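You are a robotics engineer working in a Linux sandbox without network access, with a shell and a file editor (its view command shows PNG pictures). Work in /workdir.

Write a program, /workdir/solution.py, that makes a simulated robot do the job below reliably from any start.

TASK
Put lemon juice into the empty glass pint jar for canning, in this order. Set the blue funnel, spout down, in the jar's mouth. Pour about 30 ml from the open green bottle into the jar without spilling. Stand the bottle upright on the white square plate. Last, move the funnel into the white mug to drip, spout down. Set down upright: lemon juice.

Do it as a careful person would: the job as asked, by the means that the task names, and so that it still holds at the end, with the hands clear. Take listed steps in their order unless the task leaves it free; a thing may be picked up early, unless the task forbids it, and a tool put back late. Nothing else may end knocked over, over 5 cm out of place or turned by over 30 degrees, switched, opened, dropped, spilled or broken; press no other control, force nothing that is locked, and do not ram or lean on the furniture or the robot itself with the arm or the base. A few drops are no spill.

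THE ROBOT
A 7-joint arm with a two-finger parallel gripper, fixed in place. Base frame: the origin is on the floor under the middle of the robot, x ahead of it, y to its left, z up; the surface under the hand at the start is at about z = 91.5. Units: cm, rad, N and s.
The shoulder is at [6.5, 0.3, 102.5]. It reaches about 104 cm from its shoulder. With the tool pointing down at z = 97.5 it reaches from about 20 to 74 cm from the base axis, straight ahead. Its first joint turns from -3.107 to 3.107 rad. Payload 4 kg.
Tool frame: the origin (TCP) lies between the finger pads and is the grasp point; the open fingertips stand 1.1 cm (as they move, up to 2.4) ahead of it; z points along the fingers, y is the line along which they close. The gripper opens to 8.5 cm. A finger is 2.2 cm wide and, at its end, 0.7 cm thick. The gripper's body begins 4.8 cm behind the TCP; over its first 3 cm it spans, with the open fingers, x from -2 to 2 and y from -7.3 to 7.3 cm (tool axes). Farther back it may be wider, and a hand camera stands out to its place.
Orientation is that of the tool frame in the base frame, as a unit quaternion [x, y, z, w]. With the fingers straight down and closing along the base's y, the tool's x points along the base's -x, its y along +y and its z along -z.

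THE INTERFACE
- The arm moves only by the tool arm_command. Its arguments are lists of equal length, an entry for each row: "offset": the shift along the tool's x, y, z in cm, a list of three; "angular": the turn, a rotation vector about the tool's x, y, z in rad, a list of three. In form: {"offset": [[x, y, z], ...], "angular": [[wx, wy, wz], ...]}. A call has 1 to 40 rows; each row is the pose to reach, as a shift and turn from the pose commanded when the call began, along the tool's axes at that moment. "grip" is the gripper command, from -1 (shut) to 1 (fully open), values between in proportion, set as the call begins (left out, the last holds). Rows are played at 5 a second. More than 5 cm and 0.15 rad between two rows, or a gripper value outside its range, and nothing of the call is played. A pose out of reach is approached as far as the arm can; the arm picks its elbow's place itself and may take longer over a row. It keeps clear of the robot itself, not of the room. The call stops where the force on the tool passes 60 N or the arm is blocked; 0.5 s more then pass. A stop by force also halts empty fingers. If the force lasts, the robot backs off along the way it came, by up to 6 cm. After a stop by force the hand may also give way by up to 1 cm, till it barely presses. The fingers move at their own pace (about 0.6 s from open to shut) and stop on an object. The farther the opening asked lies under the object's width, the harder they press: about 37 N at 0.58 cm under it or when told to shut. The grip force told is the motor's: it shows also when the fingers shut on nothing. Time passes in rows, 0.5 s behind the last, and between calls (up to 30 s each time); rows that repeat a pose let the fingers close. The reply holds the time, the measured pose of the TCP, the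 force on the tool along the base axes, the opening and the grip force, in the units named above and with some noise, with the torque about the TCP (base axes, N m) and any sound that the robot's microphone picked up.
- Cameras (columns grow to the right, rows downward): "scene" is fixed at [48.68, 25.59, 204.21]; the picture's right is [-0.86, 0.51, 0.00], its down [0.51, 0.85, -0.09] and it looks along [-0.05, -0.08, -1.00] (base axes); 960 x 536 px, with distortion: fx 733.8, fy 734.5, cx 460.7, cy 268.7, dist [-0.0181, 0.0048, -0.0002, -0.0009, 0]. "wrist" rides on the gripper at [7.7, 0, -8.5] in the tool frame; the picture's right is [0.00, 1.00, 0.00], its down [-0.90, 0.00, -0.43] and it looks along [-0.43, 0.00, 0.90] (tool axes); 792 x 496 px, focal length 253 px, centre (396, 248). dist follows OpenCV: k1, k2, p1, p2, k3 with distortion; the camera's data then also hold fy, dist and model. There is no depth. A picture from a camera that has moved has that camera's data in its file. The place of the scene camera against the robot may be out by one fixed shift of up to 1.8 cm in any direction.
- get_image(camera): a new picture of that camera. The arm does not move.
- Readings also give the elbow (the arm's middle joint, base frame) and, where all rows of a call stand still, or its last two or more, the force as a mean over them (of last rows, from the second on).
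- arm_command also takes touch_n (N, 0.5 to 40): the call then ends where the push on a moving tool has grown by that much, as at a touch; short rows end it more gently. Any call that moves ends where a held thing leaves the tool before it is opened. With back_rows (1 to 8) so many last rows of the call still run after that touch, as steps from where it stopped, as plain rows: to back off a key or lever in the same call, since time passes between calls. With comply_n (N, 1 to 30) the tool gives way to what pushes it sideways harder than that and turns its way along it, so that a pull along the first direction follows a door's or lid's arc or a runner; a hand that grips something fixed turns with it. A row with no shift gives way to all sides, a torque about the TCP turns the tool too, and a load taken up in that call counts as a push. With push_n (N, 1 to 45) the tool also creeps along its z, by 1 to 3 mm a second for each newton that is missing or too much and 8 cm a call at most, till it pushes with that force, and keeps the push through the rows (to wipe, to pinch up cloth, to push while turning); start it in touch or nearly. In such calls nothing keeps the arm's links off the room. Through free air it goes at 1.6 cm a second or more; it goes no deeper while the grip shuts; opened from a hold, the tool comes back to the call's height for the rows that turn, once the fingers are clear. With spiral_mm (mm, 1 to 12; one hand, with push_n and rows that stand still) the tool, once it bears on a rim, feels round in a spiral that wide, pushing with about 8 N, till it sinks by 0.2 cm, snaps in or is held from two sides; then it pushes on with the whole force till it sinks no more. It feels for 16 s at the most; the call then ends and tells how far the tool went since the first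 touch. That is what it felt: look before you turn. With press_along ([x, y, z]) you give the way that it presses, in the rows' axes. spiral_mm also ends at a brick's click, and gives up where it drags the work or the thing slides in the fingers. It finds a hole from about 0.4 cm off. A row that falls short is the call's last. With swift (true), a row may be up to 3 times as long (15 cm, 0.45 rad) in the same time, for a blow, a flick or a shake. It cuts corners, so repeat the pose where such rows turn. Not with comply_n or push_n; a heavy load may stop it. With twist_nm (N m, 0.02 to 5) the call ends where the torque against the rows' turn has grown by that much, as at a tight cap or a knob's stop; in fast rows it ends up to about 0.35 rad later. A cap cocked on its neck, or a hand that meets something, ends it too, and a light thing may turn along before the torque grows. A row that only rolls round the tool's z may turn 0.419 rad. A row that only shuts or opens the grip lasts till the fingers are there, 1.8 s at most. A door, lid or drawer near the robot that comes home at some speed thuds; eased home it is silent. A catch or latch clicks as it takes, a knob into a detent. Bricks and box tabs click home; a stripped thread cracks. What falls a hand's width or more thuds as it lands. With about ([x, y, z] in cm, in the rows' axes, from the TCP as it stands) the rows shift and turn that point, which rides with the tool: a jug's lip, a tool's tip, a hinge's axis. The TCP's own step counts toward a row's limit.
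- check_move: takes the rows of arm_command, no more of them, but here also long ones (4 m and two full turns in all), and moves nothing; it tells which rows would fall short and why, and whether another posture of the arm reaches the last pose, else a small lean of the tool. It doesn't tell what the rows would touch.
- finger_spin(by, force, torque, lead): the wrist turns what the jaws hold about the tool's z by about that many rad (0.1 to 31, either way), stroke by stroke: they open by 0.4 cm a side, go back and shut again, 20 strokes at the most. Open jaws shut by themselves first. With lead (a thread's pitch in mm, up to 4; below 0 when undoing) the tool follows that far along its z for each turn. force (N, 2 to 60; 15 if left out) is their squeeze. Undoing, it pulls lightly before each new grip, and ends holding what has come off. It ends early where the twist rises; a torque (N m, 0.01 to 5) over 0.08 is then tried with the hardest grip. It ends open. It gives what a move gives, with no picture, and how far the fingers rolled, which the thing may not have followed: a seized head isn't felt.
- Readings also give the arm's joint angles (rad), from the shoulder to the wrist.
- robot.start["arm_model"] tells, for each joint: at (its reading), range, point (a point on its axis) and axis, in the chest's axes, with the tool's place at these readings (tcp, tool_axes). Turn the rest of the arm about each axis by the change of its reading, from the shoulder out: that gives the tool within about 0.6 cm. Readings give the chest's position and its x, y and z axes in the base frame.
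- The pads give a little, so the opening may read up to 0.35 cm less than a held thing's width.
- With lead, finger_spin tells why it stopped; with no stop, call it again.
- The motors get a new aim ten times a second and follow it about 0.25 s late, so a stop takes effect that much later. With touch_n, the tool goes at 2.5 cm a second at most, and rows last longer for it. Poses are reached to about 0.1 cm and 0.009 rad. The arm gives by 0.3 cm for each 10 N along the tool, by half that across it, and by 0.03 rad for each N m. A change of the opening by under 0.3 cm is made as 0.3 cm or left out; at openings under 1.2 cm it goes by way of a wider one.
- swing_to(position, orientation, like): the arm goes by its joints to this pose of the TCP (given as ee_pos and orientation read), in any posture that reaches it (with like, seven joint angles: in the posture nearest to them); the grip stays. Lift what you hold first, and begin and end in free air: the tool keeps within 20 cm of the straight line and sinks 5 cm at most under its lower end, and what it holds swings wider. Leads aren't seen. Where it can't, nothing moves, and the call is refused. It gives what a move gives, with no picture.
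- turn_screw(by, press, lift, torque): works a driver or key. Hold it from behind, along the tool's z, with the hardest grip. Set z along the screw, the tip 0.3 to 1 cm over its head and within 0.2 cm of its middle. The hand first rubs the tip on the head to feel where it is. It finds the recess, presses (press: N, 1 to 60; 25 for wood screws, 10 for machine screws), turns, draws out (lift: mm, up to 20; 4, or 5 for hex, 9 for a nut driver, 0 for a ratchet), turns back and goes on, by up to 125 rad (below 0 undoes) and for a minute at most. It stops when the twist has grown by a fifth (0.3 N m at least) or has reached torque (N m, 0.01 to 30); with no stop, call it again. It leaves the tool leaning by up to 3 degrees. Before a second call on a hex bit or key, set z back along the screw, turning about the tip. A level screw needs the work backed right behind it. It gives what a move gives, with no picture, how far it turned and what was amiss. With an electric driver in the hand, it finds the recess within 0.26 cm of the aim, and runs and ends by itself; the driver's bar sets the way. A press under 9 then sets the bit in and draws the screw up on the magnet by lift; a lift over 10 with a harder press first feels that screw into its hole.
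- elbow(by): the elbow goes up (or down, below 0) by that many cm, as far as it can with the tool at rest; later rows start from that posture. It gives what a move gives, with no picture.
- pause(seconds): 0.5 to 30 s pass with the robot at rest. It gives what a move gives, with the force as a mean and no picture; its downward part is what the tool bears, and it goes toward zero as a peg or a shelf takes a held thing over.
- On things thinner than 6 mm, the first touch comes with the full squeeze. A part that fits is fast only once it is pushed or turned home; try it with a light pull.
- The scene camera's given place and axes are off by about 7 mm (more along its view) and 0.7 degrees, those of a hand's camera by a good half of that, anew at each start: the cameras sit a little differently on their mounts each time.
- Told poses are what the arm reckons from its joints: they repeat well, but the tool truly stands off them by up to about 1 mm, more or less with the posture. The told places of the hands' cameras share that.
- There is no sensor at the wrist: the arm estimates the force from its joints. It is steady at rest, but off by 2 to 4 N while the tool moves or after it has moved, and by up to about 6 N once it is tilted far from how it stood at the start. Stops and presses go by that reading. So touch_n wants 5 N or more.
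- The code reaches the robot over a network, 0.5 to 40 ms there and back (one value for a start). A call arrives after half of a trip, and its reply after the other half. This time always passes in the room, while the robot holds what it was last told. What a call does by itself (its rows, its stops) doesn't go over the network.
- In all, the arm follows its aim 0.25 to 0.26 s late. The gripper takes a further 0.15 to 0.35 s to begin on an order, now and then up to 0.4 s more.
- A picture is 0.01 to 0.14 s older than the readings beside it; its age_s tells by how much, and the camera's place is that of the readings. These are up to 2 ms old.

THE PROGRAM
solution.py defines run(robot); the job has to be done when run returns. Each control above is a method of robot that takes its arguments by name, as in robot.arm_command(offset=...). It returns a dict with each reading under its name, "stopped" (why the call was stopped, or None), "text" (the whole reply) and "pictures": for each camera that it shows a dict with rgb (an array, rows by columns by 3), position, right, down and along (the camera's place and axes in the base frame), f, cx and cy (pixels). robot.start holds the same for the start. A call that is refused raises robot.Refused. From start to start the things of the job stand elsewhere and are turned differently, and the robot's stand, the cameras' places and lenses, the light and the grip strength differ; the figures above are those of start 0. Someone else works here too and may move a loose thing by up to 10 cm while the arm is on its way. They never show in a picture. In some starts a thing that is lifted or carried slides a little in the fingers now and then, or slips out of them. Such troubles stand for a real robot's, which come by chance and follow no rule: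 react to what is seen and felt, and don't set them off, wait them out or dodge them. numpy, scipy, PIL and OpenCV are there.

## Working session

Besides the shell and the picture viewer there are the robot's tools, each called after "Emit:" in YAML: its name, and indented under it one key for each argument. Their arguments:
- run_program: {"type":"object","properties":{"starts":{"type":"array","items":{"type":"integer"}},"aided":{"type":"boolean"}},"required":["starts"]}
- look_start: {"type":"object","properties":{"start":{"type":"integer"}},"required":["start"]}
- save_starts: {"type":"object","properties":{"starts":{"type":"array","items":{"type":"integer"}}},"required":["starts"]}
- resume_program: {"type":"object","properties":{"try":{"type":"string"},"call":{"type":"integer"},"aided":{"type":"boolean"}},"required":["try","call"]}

Start 0 reads:
time: 0.0
ee_pos: [37.41, 3.29, 125.38]
orientation: [0.0, 1.0, 0.0, 0.001]
force: [0.0, 0.0, 0.0]
ft_torque: [0.0, 0.0, 0.0]
opening: 8.53
grip_force: 0.1
joint angles: [2.107, -0.393, 1.318, 1.154, 0.433, 2.051, 2.543]
elbow: [14.8, -12.9, 141.6]
chest position: [-0.01, 0.0, 102.49]
chest axes: [[1.0, -0.0002, 0.0], [0.0002, 1.0, 0.0], [0.0, 0.0, 1.0]]
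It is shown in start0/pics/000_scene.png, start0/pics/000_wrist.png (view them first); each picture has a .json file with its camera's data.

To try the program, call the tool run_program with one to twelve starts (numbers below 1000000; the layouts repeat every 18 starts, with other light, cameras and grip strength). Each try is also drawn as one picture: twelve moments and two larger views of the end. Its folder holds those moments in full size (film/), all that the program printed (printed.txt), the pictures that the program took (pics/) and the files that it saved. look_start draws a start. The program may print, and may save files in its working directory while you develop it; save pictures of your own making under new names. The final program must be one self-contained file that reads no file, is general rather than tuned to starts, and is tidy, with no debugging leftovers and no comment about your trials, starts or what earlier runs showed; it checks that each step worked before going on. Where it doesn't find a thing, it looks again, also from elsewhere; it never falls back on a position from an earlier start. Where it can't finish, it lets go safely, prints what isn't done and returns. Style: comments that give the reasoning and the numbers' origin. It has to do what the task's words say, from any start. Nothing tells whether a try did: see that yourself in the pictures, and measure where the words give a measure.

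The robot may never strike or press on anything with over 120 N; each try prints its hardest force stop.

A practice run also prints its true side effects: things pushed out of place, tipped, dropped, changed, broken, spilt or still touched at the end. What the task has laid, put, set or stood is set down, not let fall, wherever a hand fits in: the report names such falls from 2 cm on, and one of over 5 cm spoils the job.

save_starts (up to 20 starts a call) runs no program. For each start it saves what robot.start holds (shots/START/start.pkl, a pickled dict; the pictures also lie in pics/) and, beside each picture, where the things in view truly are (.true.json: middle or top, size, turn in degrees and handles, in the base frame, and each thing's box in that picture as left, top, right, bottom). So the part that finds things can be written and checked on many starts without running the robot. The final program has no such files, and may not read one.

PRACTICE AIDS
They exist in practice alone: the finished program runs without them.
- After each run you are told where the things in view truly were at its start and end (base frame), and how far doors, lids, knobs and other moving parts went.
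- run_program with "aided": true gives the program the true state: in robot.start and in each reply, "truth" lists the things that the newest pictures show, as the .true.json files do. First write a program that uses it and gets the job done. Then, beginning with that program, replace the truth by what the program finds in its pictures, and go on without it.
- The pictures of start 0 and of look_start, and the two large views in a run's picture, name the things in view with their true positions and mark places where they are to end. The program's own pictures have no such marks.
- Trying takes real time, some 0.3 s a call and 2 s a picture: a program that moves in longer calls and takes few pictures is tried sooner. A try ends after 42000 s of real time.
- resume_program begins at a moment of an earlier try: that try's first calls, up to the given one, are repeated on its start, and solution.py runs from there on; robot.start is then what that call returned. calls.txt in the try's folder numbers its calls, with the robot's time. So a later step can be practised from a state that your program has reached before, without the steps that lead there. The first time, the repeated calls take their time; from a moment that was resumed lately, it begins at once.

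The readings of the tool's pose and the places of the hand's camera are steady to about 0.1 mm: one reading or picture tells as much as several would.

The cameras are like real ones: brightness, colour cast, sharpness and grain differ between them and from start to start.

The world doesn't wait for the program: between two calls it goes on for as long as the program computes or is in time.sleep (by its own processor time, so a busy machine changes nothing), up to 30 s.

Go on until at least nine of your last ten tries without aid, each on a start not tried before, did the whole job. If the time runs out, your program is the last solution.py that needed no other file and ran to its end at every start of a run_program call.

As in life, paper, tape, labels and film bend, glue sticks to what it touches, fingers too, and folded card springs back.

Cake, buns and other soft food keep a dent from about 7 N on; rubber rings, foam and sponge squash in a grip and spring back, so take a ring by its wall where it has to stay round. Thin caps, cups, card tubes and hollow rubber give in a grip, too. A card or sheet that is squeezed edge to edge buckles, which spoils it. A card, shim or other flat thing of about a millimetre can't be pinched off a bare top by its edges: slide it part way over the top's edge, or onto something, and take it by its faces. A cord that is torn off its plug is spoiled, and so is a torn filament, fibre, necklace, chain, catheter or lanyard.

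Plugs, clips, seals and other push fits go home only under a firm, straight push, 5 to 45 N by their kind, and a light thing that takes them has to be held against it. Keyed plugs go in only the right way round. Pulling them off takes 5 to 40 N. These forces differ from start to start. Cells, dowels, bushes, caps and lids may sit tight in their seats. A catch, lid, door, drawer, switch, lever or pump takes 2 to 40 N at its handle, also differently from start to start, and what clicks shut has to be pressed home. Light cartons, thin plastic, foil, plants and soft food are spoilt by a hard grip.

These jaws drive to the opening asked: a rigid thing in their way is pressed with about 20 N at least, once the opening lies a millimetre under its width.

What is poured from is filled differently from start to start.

```bash
cd /workdir; ls -laR . | head -50; cat start0/pics/*.json; nproc; free -g; python3 -c "import cv2, scipy, numpy; print(cv2.__version__, scipy.__version__, numpy.__version__)"
```

```text
.:
total 16
drwxr-xr-x  4 agent agent 4096 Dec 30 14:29 .
drwxr-xr-x 22 root  root  4096 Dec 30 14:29 ..
drwxr-xr-x  2 agent agent 4096 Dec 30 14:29 pics
drwxr-xr-x  3 agent agent 4096 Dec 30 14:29 start0

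./pics:
total 8
drwxr-xr-x 2 agent agent 4096 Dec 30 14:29 .
drwxr-xr-x 4 agent agent 4096 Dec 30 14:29 ..

./start0:
total 12
drwxr-xr-x 3 agent agent 4096 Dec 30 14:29 .
drwxr-xr-x 4 agent agent 4096 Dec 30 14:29 ..
drwxr-xr-x 2 agent agent 4096 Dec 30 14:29 pics

./start0/pics:
total 1568
drwxr-xr-x 2 agent agent   4096 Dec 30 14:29 .
drwxr-xr-x 3 agent agent   4096 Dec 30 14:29 ..
-rw-r--r-- 1 agent agent    275 Jan  1  1970 000_scene.json
-rw-r--r-- 1 agent agent 909727 Jan  1  1970 000_scene.png
-rw-r--r-- 1 agent agent    193 Jan  1  1970 000_wrist.json
-rw-r--r-- 1 agent agent 674076 Jan  1  1970 000_wrist.png
{"position": [48.68, 25.59, 204.21], "right": [-0.8585, 0.5128, 0.0], "down": [0.5106, 0.8547, -0.0936], "along": [-0.048, -0.0803, -0.9956], "f": 733.8, "cx": 460.7, "cy": 268.7, "fy": 734.5, "dist": [-0.0181, 0.0048, -0.0002, -0.0009, 0], "model": "radial", "age_s": 0.097}{"position": [29.78, 3.31, 133.79], "right": [0.0011, 1.0, 0.0005], "down": [0.9033, -0.0012, 0.4291], "along": [0.4291, -0.0001, -0.9033], "f": 253.0, "cx": 396.0, "cy": 248.0, "age_s": 0.099}2
               total        used        free      shared  buff/cache   available
Mem:               3           0           3           0           0           3
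Swap:              0           0           0
4.12.0 1.16.1 2.3.5
```

View /workdir/start0/pics/000_scene.png

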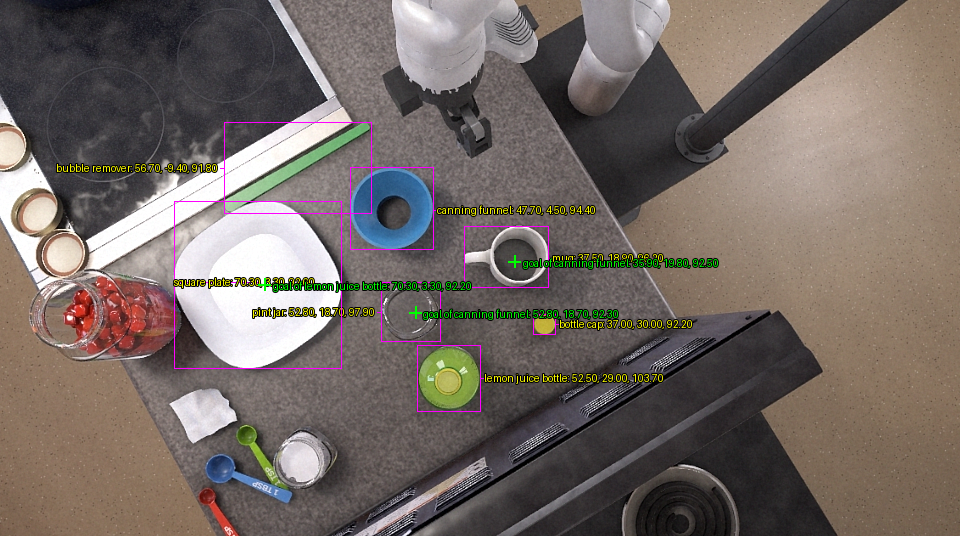

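View /workdir/start0/pics/000_wrist.png

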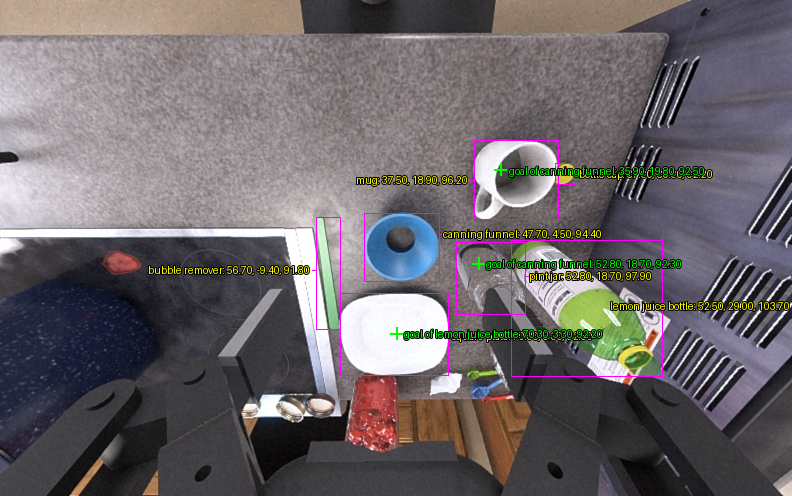

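Emit:
save_starts:
  starts: [0,1,2,3,4,5,6,7,8,9,10,11,12,13,14,15,16,17]

```text
shots/0: start.pkl, pics/000_scene.true.json, pics/000_wrist.true.json
shots/1: start.pkl, pics/000_scene.true.json, pics/000_wrist.true.json
shots/2: start.pkl, pics/000_scene.true.json, pics/000_wrist.true.json
shots/3: start.pkl, pics/000_scene.true.json, pics/000_wrist.true.json
shots/4: start.pkl, pics/000_scene.true.json, pics/000_wrist.true.json
shots/5: start.pkl, pics/000_scene.true.json, pics/000_wrist.true.json
shots/6: start.pkl, pics/000_scene.true.json, pics/000_wrist.true.json
shots/7: start.pkl, pics/000_scene.true.json, pics/000_wrist.true.json
shots/8: start.pkl, pics/000_scene.true.json, pics/000_wrist.true.json
shots/9: start.pkl, pics/000_scene.true.json, pics/000_wrist.true.json
shots/10: start.pkl, pics/000_scene.true.json, pics/000_wrist.true.json
shots/11: start.pkl, pics/000_scene.true.json, pics/000_wrist.true.json
shots/12: start.pkl, pics/000_scene.true.json, pics/000_wrist.true.json
shots/13: start.pkl, pics/000_scene.true.json, pics/000_wrist.true.json
shots/14: start.pkl, pics/000_scene.true.json, pics/000_wrist.true.json
shots/15: start.pkl, pics/000_scene.true.json, pics/000_wrist.true.json
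shots/16: start.pkl, pics/000_scene.true.json, pics/000_wrist.true.json
shots/17: start.pkl, pics/000_scene.true.json, pics/000_wrist.true.json
```

```bash
cd /workdir; ls -R shots/0; cat shots/0/pics/000_scene.true.json; echo; cat shots/0/pics/000_wrist.true.json; echo; python3 -c "
import pickle
s=pickle.load(open('shots/0/start.pkl','rb'))
for k,v in s.items():
    if k=='pictures':
        for c,p in v.items(): print(c,{a:(b if a!='rgb' else b.shape) for a,b in p.items()})
    else: print(k,':',v)
"
```

```text
shots/0:
pics
start.pkl

shots/0/pics:
000_scene.json
000_scene.png
000_scene.true.json
000_wrist.json
000_wrist.png
000_wrist.true.json
{"time_s": 0.0, "things": [{"name": "canning funnel", "centre": [47.7, 4.5, 94.4], "size": [11.6, 11.3, 5.8], "yaw": 11.0, "tilt": 0, "foot_top_z": [91.5, 97.3], "box": [350, 167, 433, 249]}, {"name": "pint jar", "centre": [52.8, 18.7, 97.9], "size": [7.6, 7.6, 12.8], "yaw": -180.0, "tilt": 0, "foot_top_z": [91.5, 104.3], "box": [381, 282, 440, 341]}, {"name": "lemon juice bottle", "centre": [52.5, 29.0, 103.7], "size": [7.8, 7.8, 24.4], "yaw": 20.0, "tilt": 0, "foot_top_z": [91.5, 115.8], "box": [417, 345, 480, 411]}, {"name": "square plate", "centre": [70.3, 3.3, 92.6], "size": [22.4, 22.4, 2.2], "yaw": -86.0, "tilt": 0, "foot_top_z": [91.5, 93.7], "box": [174, 201, 341, 368]}, {"name": "mug", "centre": [37.5, 18.9, 96.2], "size": [11.6, 7.8, 9.5], "yaw": -30.0, "tilt": 0, "foot_top_z": [91.5, 101.0], "handles": [[42.1, 16.3, 97.0]], "box": [464, 226, 548, 287]}, {"name": "bubble remover", "centre": [56.7, -9.4, 91.8], "size": [25.0, 2.2, 0.6], "yaw": 0.0, "tilt": 0, "foot_top_z": [91.5, 92.1], "box": [224, 122, 371, 213]}, {"name": "bottle cap", "centre": [37.0, 30.0, 92.2], "size": [3.0, 3.0, 1.5], "yaw": -90.0, "tilt":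 0, "foot_top_z": [91.5, 93.0], "box": [533, 314, 555, 334]}]}
{"time_s": 0.0, "things": [{"name": "canning funnel", "centre": [47.7, 4.5, 94.4], "size": [11.6, 11.3, 5.8], "yaw": 11.0, "tilt": 0, "foot_top_z": [91.5, 97.3], "box": [364, 213, 439, 281]}, {"name": "pint jar", "centre": [52.8, 18.7, 97.9], "size": [7.6, 7.6, 12.8], "yaw": -180.0, "tilt": 0, "foot_top_z": [91.5, 104.3], "box": [456, 242, 525, 314]}, {"name": "lemon juice bottle", "centre": [52.5, 29.0, 103.7], "size": [7.8, 7.8, 24.4], "yaw": 20.0, "tilt": 0, "foot_top_z": [91.5, 115.8], "box": [511, 240, 662, 376]}, {"name": "square plate", "centre": [70.3, 3.3, 92.6], "size": [22.4, 22.4, 2.2], "yaw": -86.0, "tilt": 0, "foot_top_z": [91.5, 93.7], "box": [340, 293, 448, 375]}, {"name": "mug", "centre": [37.5, 18.9, 96.2], "size": [11.6, 7.8, 9.5], "yaw": -30.0, "tilt": 0, "foot_top_z": [91.5, 101.0], "handles": [[42.1, 16.3, 97.0]], "box": [474, 140, 558, 219]}, {"name": "bubble remover", "centre": [56.7, -9.4, 91.8], "size": [25.0, 2.2, 0.6], "yaw": 0.0, "tilt": 0, "foot_top_z": [91.5, 92.1], "box": [316, 217, 340, 329]}, {"name": "bottle cap", "centre": [37.0, 30.0, 92.2], "size": [3.0, 3.0, 1.5], "yaw": -90.0, "tilt": 0, "foot_top_z": [91.5, 93.0], "box": [555, 163, 575, 184]}]}
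stopped : None
text : time: 0.0
ee_pos: [37.41, 3.29, 125.38]
orientation: [0.0, 1.0, 0.0, 0.001]
force: [0.0, 0.0, 0.0]
ft_torque: [0.0, 0.0, 0.0]
opening: 8.53
grip_force: 0.1
joint angles: [2.107, -0.393, 1.318, 1.154, 0.433, 2.051, 2.543]
elbow: [14.8, -12.9, 141.6]
chest position: [-0.01, 0.0, 102.49]
chest axes: [[1.0, -0.0002, 0.0], [0.0002, 1.0, 0.0], [0.0, 0.0, 1.0]]
time : 0.0
ee_pos : [37.41, 3.29, 125.38]
orientation : [0.0, 1.0, 0.0, 0.001]
force : [0.0, 0.0, 0.0]
ft_torque : [0.0, 0.0, 0.0]
opening : 8.53
grip_force : 0.1
joint angles : [2.107, -0.393, 1.318, 1.154, 0.433, 2.051, 2.543]
elbow : [14.8, -12.9, 141.6]
chest position : [-0.01, 0.0, 102.49]
chest axes : [[1.0, -0.0002, 0.0], [0.0002, 1.0, 0.0], [0.0, 0.0, 1.0]]
scene {'position': array([ 48.68,  25.59, 204.21]), 'right': array([-0.8585,  0.5128,  0.    ]), 'down': array([ 0.5106,  0.8547, -0.0936]), 'along': array([-0.048 , -0.0803, -0.9956]), 'f': 733.8, 'cx': 460.7, 'cy': 268.7, 'fy': 734.5, 'dist': array([-0.0181,  0.0048, -0.0002, -0.0009,  0.    ]), 'model': 'radial', 'age_s': 0.097, 'rgb': (536, 960, 3)}
wrist {'position': array([ 29.78,   3.31, 133.79]), 'right': array([1.1e-03, 1.0e+00, 5.0e-04]), 'down': array([ 0.9033, -0.0012,  0.4291]), 'along': array([ 4.291e-01, -1.000e-04, -9.033e-01]), 'f': 253.0, 'cx': 396.0, 'cy': 248.0, 'age_s': 0.099, 'rgb': (496, 792, 3)}
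arm_model : {'at': [2.10644, -0.39305, 1.31755, 1.15314, 0.43319, 2.04989, 2.54294], 'range': [[-3.05433, 3.05433], [-2.19911, 2.19911], [-3.05433, 3.05433], [0.03491, 2.53073], [-3.05433, 3.05433], [-2.04204, 2.04204], [-3.05433, 3.05433]], 'point': [[6.0, 0.0, -12.84], [6.46, 0.27, 0.0], [11.12, -6.33, 19.43], [14.81, -12.85, 39.1], [29.64, -2.02, 48.98], [37.39, 3.3, 53.88], [37.41, 3.3, 37.13]], 'axis': [[0.0, 0.0, 1.0], [-0.8599, -0.5105, 0.0], [-0.1955, 0.3293, -0.9238], [-0.6719, 0.6412, 0.3707], [-0.7323, -0.5, -0.4623], [-0.5633, 0.8263, -0.0015], [-0.0021, 0.0004, 1.0]], 'slides': [False, False, False, False, False, False, False], 'tcp': [37.44, 3.3, 22.93], 'tool_axes': [[-1.0, 0.0003, -0.0021], [0.0003, 1.0, -0.0004], [0.0021, -0.0004, -1.0]]}
```

```bash
cd /workdir; python3 -c "
import json,pickle,numpy as np
for i in range(18):
    s=pickle.load(open(f'shots/{i}/start.pkl','rb'))
    print('==',i,s['ee_pos'],s['orientation'],s['joint angles'],s['chest position'],s['chest axes'][0]); p=s['pictures']['scene']; print('  cam',p['position'],p['right'],p['along'],p['f'],p['rgb'].shape, s['pictures']['wrist']['f'],s['pictures']['wrist']['rgb'].shape)
    T={}
    for c in ['scene','wrist']:
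        for t in json.load(open(f'shots/{i}/pics/000_{c}.true.json'))['things']: T[t['name']]=t
    for n,t in T.items(): print('   ',n,t['centre'],t['size'],t['yaw'],t['foot_top_z'],t.get('handles',''))
"
python3 -c "
from PIL import Image
for k in range(3):
    im=Image.new('RGB',(1920,536*3))
    for j in range(6):
        a=Image.open(f'/workdir/shots/{k*6+j}/pics/000_scene.png'); im.paste(a,((j%2)*960,(j//2)*536))
    im.save(f'/tmp/sc{k}.png')
"
```

```text
== 0 [37.41, 3.29, 125.38] [0.0, 1.0, 0.0, 0.001] [2.107, -0.393, 1.318, 1.154, 0.433, 2.051, 2.543] [-0.01, 0.0, 102.49] [1.0, -0.0002, 0.0]
  cam [ 48.68  25.59 204.21] [-0.8585  0.5128  0.    ] [-0.048  -0.0803 -0.9956] 733.8 (536, 960, 3) 253.0 (496, 792, 3)
    canning funnel [47.7, 4.5, 94.4] [11.6, 11.3, 5.8] 11.0 [91.5, 97.3] 
    pint jar [52.8, 18.7, 97.9] [7.6, 7.6, 12.8] -180.0 [91.5, 104.3] 
    lemon juice bottle [52.5, 29.0, 103.7] [7.8, 7.8, 24.4] 20.0 [91.5, 115.8] 
    square plate [70.3, 3.3, 92.6] [22.4, 22.4, 2.2] -86.0 [91.5, 93.7] 
    mug [37.5, 18.9, 96.2] [11.6, 7.8, 9.5] -30.0 [91.5, 101.0] [[42.1, 16.3, 97.0]]
    bubble remover [56.7, -9.4, 91.8] [25.0, 2.2, 0.6] 0.0 [91.5, 92.1] 
    bottle cap [37.0, 30.0, 92.2] [3.0, 3.0, 1.5] -90.0 [91.5, 93.0] 
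== 1 [35.94, -11.07, 125.43] [0.0, 1.0, 0.0, 0.0] [0.463, 0.068, 0.93, 1.138, -0.059, 1.962, -2.698] [-0.01, -0.01, 102.48] [1.0, -0.0002, 0.0]
  cam [ 55.83  12.77 204.29] [-0.7805  0.6252  0.    ] [-0.108  -0.1348 -0.985 ] 733.8 (536, 960, 3) 253.0 (496, 792, 3)
    canning funnel [50.8, -5.8, 94.4] [11.6, 11.3, 5.8] 175.0 [91.5, 97.3] 
    pint jar [41.9, 8.6, 97.9] [7.6, 7.6, 12.8] -168.0 [91.5, 104.3] 
    lemon juice bottle [61.2, 12.6, 103.7] [7.8, 7.8, 24.4] -116.0 [91.5, 115.8] 
    square plate [70.3, -6.7, 92.6] [22.4, 22.4, 2.2] -86.0 [91.5, 93.7] 
    mug [32.3, -6.4, 96.2] [11.6, 7.8, 9.5] -60.0 [91.5, 101.0] [[35.0, -11.0, 97.0]]
    bubble remover [56.7, -19.4, 91.8] [25.0, 2.2, 0.6] 0.0 [91.5, 92.1] 
== 2 [37.23, -5.22, 125.43] [0.0, 1.0, 0.0, 0.001] [0.88, 0.075, 1.192, 1.148, -0.075, 1.962, -2.859] [0.0, -0.0, 102.51] [1.0, -0.0002, 0.0]
  cam [ 56.    25.15 203.77] [-0.9498  0.3127  0.    ] [-0.0623 -0.1892 -0.98  ] 733.8 (536, 960, 3) 253.0 (496, 792, 3)
    canning funnel [49.2, -4.2, 94.4] [11.6, 11.3, 5.8] 34.0 [91.5, 97.3] 
    pint jar [51.4, 14.4, 97.9] [7.6, 7.6, 12.8] -128.0 [91.5, 104.3] 
    lemon juice bottle [53.4, 27.4, 103.7] [7.8, 7.8, 24.4] -121.0 [91.5, 115.8] 
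    square plate [70.3, -1.7, 92.6] [22.4, 22.4, 2.2] -86.0 [91.5, 93.7] 
    mug [35.0, -10.8, 96.2] [11.6, 7.8, 9.5] 78.0 [91.5, 101.0] [[36.1, -5.5, 97.0]]
    bubble remover [56.7, -14.4, 91.8] [25.0, 2.2, 0.6] 0.0 [91.5, 92.1] 
    bottle cap [37.0, 25.0, 92.2] [3.0, 3.0, 1.5] -90.0 [91.5, 93.0] 
== 3 [30.56, -21.98, 125.41] [0.0, 1.0, 0.0, 0.0] [-0.667, 0.091, 0.079, 1.091, -0.007, 1.962, -2.398] [0.0, 0.0, 102.48] [1.0, 0.0, 0.0]
  cam [ 52.39  15.4  203.72] [-0.913  0.408  0.   ] [-0.081  -0.1812 -0.9801] 687.1 (536, 960, 3) 253.0 (496, 792, 3)
    canning funnel [54.6, 5.5, 94.4] [11.6, 11.3, 5.8] -84.0 [91.5, 97.3] 
    pint jar [39.9, 6.6, 97.9] [7.6, 7.6, 12.8] -46.0 [91.5, 104.3] 
    lemon juice bottle [51.0, 23.4, 103.7] [7.8, 7.8, 24.4] -156.0 [91.5, 115.8] 
    square plate [75.3, -1.7, 92.6] [22.4, 22.4, 2.2] -86.0 [91.5, 93.7] 
    mug [37.1, -11.7, 96.2] [11.6, 7.8, 9.5] -151.0 [91.5, 101.0] [[32.5, -14.3, 97.0]]
== 4 [32.69, 18.63, 127.91] [0.001, 1.0, 0.0, 0.001] [0.599, 0.11, -0.007, 0.981, 0.002, 2.051, 2.534] [0.01, -0.0, 102.47] [1.0, -0.0002, 0.0]
  cam [ 63.54  29.03 202.33] [-0.9177  0.3974  0.    ] [-0.1196 -0.2761 -0.9537] 733.8 (536, 960, 3) 253.0 (496, 792, 3)
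    canning funnel [56.5, -3.0, 94.4] [11.6, 11.3, 5.8] -90.0 [91.5, 97.3] 
    pint jar [43.6, 14.8, 97.9] [7.6, 7.6, 12.8] -53.0 [91.5, 104.3] 
    lemon juice bottle [57.6, 26.5, 103.7] [7.8, 7.8, 24.4] -100.0 [91.5, 115.8] 
    square plate [75.3, -1.7, 92.6] [22.4, 22.4, 2.2] -86.0 [91.5, 93.7] 
    mug [40.6, 0.1, 96.2] [11.6, 7.8, 9.5] -162.0 [91.5, 101.0] [[35.5, -1.5, 97.0]]
    bottle cap [42.0, 25.0, 92.2] [3.0, 3.0, 1.5] -90.0 [91.5, 93.0] 
== 5 [31.29, 33.7, 125.45] [0.001, 1.0, 0.002, 0.0] [0.929, 0.34, 0.016, 0.761, -0.009, 2.039, 2.22] [-0.0, -0.0, 102.49] [1.0, -0.0002, 0.0]
  cam [ 33.73  16.26 206.61] [-0.9686 -0.2486  0.    ] [ 0.0358 -0.1393 -0.9896] 733.8 (536, 960, 3) 253.0 (496, 792, 3)
    canning funnel [49.7, -6.9, 94.4] [11.6, 11.3, 5.8] 111.0 [91.5, 97.3] 
    pint jar [48.3, 19.7, 97.9] [7.6, 7.6, 12.8] 20.0 [91.5, 104.3] 
    lemon juice bottle [37.9, 11.7, 103.7] [7.8, 7.8, 24.4] 175.0 [91.5, 115.8] 
    square plate [70.3, -6.7, 92.6] [22.4, 22.4, 2.2] -86.0 [91.5, 93.7] 
    mug [34.6, -12.2, 96.2] [11.6, 7.8, 9.5] -122.0 [91.5, 101.0] [[31.7, -16.8, 97.0]]
    bottle cap [37.0, 20.0, 92.2] [3.0, 3.0, 1.5] -90.0 [91.5, 93.0] 
== 6 [37.32, -4.55, 127.71] [0.0, 1.0, 0.0, 0.0] [0.771, 0.112, 1.126, 1.04, -0.115, 2.051, -2.843] [0.0, -0.01, 102.48] [1.0, -0.0002, 0.0]
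  cam [ 62.8  -25.82 198.41] [0.5605 0.8282 0.    ] [-0.2681  0.1814 -0.9462] 493.9 (536, 960, 3) 253.0 (496, 792, 3)
    canning funnel [48.7, -4.7, 94.4] [11.6, 11.3, 5.8] 93.0 [91.5, 97.3] 
    pint jar [32.1, 11.0, 97.9] [7.6, 7.6, 12.8] 10.0 [91.5, 104.3] 
    lemon juice bottle [51.3, 17.3, 103.7] [7.8, 7.8, 24.4] -86.0 [91.5, 115.8] 
    square plate [70.3, -1.7, 92.6] [22.4, 22.4, 2.2] -86.0 [91.5, 93.7] 
    mug [33.2, -14.5, 96.2] [11.6, 7.8, 9.5] -43.0 [91.5, 101.0] [[37.1, -18.2, 97.0]]
    bubble remover [56.7, -14.4, 91.8] [25.0, 2.2, 0.6] 0.0 [91.5, 92.1] 
== 7 [35.54, -12.35, 125.38] [0.0, 1.0, 0.0, -0.001] [0.0, 0.063, 0.449, 1.126, -0.028, 1.96, -2.704] [-0.0, -0.01, 102.49] [1.0, -0.0002, 0.0]
  cam [ 53.8   15.5  203.84] [-0.8055  0.5926  0.    ] [-0.0929 -0.1263 -0.9876] 733.8 (536, 960, 3) 253.0 (496, 792, 3)
    canning funnel [48.4, -5.7, 94.4] [11.6, 11.3, 5.8] -91.0 [91.5, 97.3] 
    pint jar [39.7, 10.2, 97.9] [7.6, 7.6, 12.8] 44.0 [91.5, 104.3] 
    lemon juice bottle [55.3, 21.5, 103.7] [7.8, 7.8, 24.4] -139.0 [91.5, 115.8] 
    square plate [70.3, -6.7, 92.6] [22.4, 22.4, 2.2] -86.0 [91.5, 93.7] 
    mug [36.3, -16.3, 96.2] [11.6, 7.8, 9.5] 98.0 [91.5, 101.0] [[35.5, -11.0, 97.0]]
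    bubble remover [56.7, -19.4, 91.8] [25.0, 2.2, 0.6] 0.0 [91.5, 92.1] 
== 8 [31.02, -21.24, 125.46] [0.0, 1.0, -0.001, 0.001] [-0.562, 0.084, 0.171, 1.094, -0.014, 1.962, -2.416] [0.01, 0.01, 102.47] [1.0, -0.0002, 0.0]
  cam [ 62.54   9.94 203.33] [-0.4588  0.8886  0.    ] [-0.246  -0.127  -0.9609] 616.0 (536, 960, 3) 253.0 (496, 792, 3)
    canning funnel [50.9, -2.3, 94.4] [11.6, 11.3, 5.8] -176.0 [91.5, 97.3] 
    pint jar [31.1, 12.4, 97.9] [7.6, 7.6, 12.8] -1.0 [91.5, 104.3] 
    lemon juice bottle [64.0, 14.2, 103.7] [7.8, 7.8, 24.4] -22.0 [91.5, 115.8] 
    square plate [70.3, -6.7, 92.6] [22.4, 22.4, 2.2] -86.0 [91.5, 93.7] 
    mug [31.3, -7.1, 96.2] [11.6, 7.8, 9.5] 114.0 [91.5, 101.0] [[29.1, -2.2, 97.0]]
    bubble remover [56.7, -19.4, 91.8] [25.0, 2.2, 0.6] 0.0 [91.5, 92.1] 
== 9 [38.46, 25.17, 125.38] [-0.001, 1.0, 0.0, 0.0] [0.614, 0.312, -0.075, 0.805, 0.026, 2.026, 2.468] [0.01, 0.0, 102.48] [1.0, -0.0002, 0.0]
  cam [ 55.05  -5.91 205.33] [0.8495 0.5277 0.    ] [-0.0806  0.1297 -0.9883] 579.0 (536, 960, 3) 253.0 (496, 792, 3)
    canning funnel [55.0, -5.4, 94.4] [11.6, 11.3, 5.8] 177.0 [91.5, 97.3] 
    pint jar [46.5, 17.7, 97.9] [7.6, 7.6, 12.8] -6.0 [91.5, 104.3] 
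    lemon juice bottle [68.6, 27.8, 103.7] [7.8, 7.8, 24.4] -176.0 [91.5, 115.8] 
    square plate [75.3, -1.7, 92.6] [22.4, 22.4, 2.2] -86.0 [91.5, 93.7] 
    mug [40.4, 3.7, 96.2] [11.6, 7.8, 9.5] 56.0 [91.5, 101.0] [[43.4, 8.1, 97.0]]
    bottle cap [42.0, 25.0, 92.2] [3.0, 3.0, 1.5] -90.0 [91.5, 93.0] 
== 10 [36.79, -7.84, 125.43] [0.0, 1.0, 0.0, 0.001] [0.84, 0.087, 1.264, 1.148, -0.091, 1.963, -2.754] [-0.01, -0.0, 102.49] [1.0, -0.0002, 0.0]
  cam [ 44.28  30.28 204.15] [-0.9785  0.2064  0.    ] [-0.0434 -0.2058 -0.9776] 733.8 (536, 960, 3) 253.0 (496, 792, 3)
    canning funnel [49.1, -4.6, 94.4] [11.6, 11.3, 5.8] 172.0 [91.5, 97.3] 
    pint jar [49.6, 16.1, 97.9] [7.6, 7.6, 12.8] 89.0 [91.5, 104.3] 
    lemon juice bottle [50.9, 28.1, 103.7] [7.8, 7.8, 24.4] -144.0 [91.5, 115.8] 
    square plate [70.3, -1.7, 92.6] [22.4, 22.4, 2.2] -86.0 [91.5, 93.7] 
    mug [36.4, 13.2, 96.2] [11.6, 7.8, 9.5] 68.0 [91.5, 101.0] [[38.4, 18.1, 97.0]]
    bubble remover [56.7, -14.4, 91.8] [25.0, 2.2, 0.6] 0.0 [91.5, 92.1] 
== 11 [34.16, 15.8, 125.43] [0.0, 1.0, 0.001, 0.001] [0.572, 0.073, 0.075, 1.108, -0.007, 1.958, 2.642] [0.02, -0.02, 102.49] [1.0, 0.0, 0.0]
  cam [ 69.21  25.7  200.04] [-0.7732  0.6341  0.    ] [-0.219  -0.267  -0.9385] 651.2 (536, 960, 3) 253.0 (496, 792, 3)
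    canning funnel [51.5, 2.0, 94.4] [11.6, 11.3, 5.8] -90.0 [91.5, 97.3] 
    pint jar [46.4, 17.8, 97.9] [7.6, 7.6, 12.8] 158.0 [91.5, 104.3] 
    lemon juice bottle [64.2, 25.1, 103.7] [7.8, 7.8, 24.4] -52.0 [91.5, 115.8] 
    square plate [70.3, 3.3, 92.6] [22.4, 22.4, 2.2] -86.0 [91.5, 93.7] 
    mug [37.0, 4.6, 96.2] [11.6, 7.8, 9.5] 107.0 [91.5, 101.0] [[35.3, 9.7, 97.0]]
    bottle cap [37.0, 30.0, 92.2] [3.0, 3.0, 1.5] -90.0 [91.5, 93.0] 
== 12 [37.43, -3.74, 125.42] [0.0, 1.0, 0.0, 0.0] [0.75, 0.059, 0.974, 1.147, -0.052, 1.96, -2.939] [0.01, -0.01, 102.49] [1.0, 0.0, 0.0]
  cam [ 42.45  44.03 198.49] [-0.9999 -0.0108  0.    ] [ 0.004  -0.367  -0.9302] 733.8 (536, 960, 3) 253.0 (496, 792, 3)
    canning funnel [50.5, -4.0, 94.4] [11.6, 11.3, 5.8] -7.0 [91.5, 97.3] 
    pint jar [44.1, 18.9, 97.9] [7.6, 7.6, 12.8] 94.0 [91.5, 104.3] 
    lemon juice bottle [65.8, 26.1, 103.7] [7.8, 7.8, 24.4] 73.0 [91.5, 115.8] 
    square plate [70.3, -1.7, 92.6] [22.4, 22.4, 2.2] -86.0 [91.5, 93.7] 
    mug [35.4, -8.9, 96.2] [11.6, 7.8, 9.5] -39.0 [91.5, 101.0] [[39.6, -12.3, 97.0]]
    bubble remover [56.7, -14.4, 91.8] [25.0, 2.2, 0.6] 0.0 [91.5, 92.1] 
    bottle cap [37.0, 25.0, 92.2] [3.0, 3.0, 1.5] -90.0 [91.5, 93.0] 
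== 13 [34.13, 15.88, 125.44] [0.0, 1.0, 0.001, 0.001] [0.627, 0.072, 0.134, 1.11, -0.012, 1.958, 2.646] [0.0, -0.0, 102.48] [1.0, -0.0002, 0.0]
  cam [ 59.07  28.31 205.33] [-0.9097  0.4153  0.    ] [-0.0766 -0.1678 -0.9828] 733.8 (536, 960, 3) 253.0 (496, 792, 3)
    canning funnel [51.9, 3.5, 94.4] [11.6, 11.3, 5.8] 174.0 [91.5, 97.3] 
    pint jar [51.3, 30.7, 97.9] [7.6, 7.6, 12.8] -71.0 [91.5, 104.3] 
    lemon juice bottle [65.1, 32.4, 103.7] [7.8, 7.8, 24.4] -46.0 [91.5, 115.8] 
    square plate [75.3, 3.3, 92.6] [22.4, 22.4, 2.2] -86.0 [91.5, 93.7] 
    mug [37.4, 10.2, 96.2] [11.6, 7.8, 9.5] -160.0 [91.5, 101.0] [[32.4, 8.4, 97.0]]
    bottle cap [42.0, 30.0, 92.2] [3.0, 3.0, 1.5] -90.0 [91.5, 93.0] 
== 14 [35.31, 12.93, 125.42] [0.0, 1.0, 0.0, 0.0] [0.175, 0.08, -0.272, 1.105, 0.023, 1.958, 2.704] [-0.01, -0.02, 102.49] [1.0, 0.0, 0.0]
  cam [ 55.53  26.61 202.52] [-0.8983  0.4393  0.    ] [-0.1255 -0.2566 -0.9583] 668.2 (536, 960, 3) 253.0 (496, 792, 3)
    canning funnel [51.5, -3.0, 94.4] [11.6, 11.3, 5.8] -90.0 [91.5, 97.3] 
    pint jar [40.6, 12.2, 97.9] [7.6, 7.6, 12.8] 156.0 [91.5, 104.3] 
    lemon juice bottle [61.0, 23.8, 103.7] [7.8, 7.8, 24.4] 33.0 [91.5, 115.8] 
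    square plate [70.3, -1.7, 92.6] [22.4, 22.4, 2.2] -86.0 [91.5, 93.7] 
    mug [36.5, -8.1, 96.2] [11.6, 7.8, 9.5] -99.0 [91.5, 101.0] [[35.7, -13.4, 97.0]]
    bottle cap [37.0, 25.0, 92.2] [3.0, 3.0, 1.5] -90.0 [91.5, 93.0] 
== 15 [34.97, 13.9, 125.44] [0.001, 1.0, 0.001, 0.001] [0.304, 0.077, -0.159, 1.105, 0.012, 1.958, 2.683] [0.01, -0.01, 102.48] [1.0, -0.0002, 0.0]
  cam [ 61.54  31.09 203.  ] [-0.8435  0.5372  0.    ] [-0.2031 -0.3188 -0.9258] 615.9 (536, 960, 3) 253.0 (496, 792, 3)
    canning funnel [48.0, -3.6, 94.4] [11.6, 11.3, 5.8] -81.0 [91.5, 97.3] 
    pint jar [35.7, 11.1, 97.9] [7.6, 7.6, 12.8] -49.0 [91.5, 104.3] 
    lemon juice bottle [54.7, 28.9, 103.7] [7.8, 7.8, 24.4] 114.0 [91.5, 115.8] 
    square plate [70.3, -1.7, 92.6] [22.4, 22.4, 2.2] -86.0 [91.5, 93.7] 
    mug [32.3, -8.9, 96.2] [11.6, 7.8, 9.5] 118.0 [91.5, 101.0] [[29.7, -4.2, 97.0]]
    bottle cap [37.0, 25.0, 92.2] [3.0, 3.0, 1.5] -90.0 [91.5, 93.0] Traceback (most recent call last):
  File "<string>", line 9, in <module>
    for n,t in T.items(): print('   ',n,t['centre'],t['size'],t['yaw'],t['foot_top_z'],t.get('handles',''))
                                                    ~^^^^^^^^
KeyError: 'size'
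```

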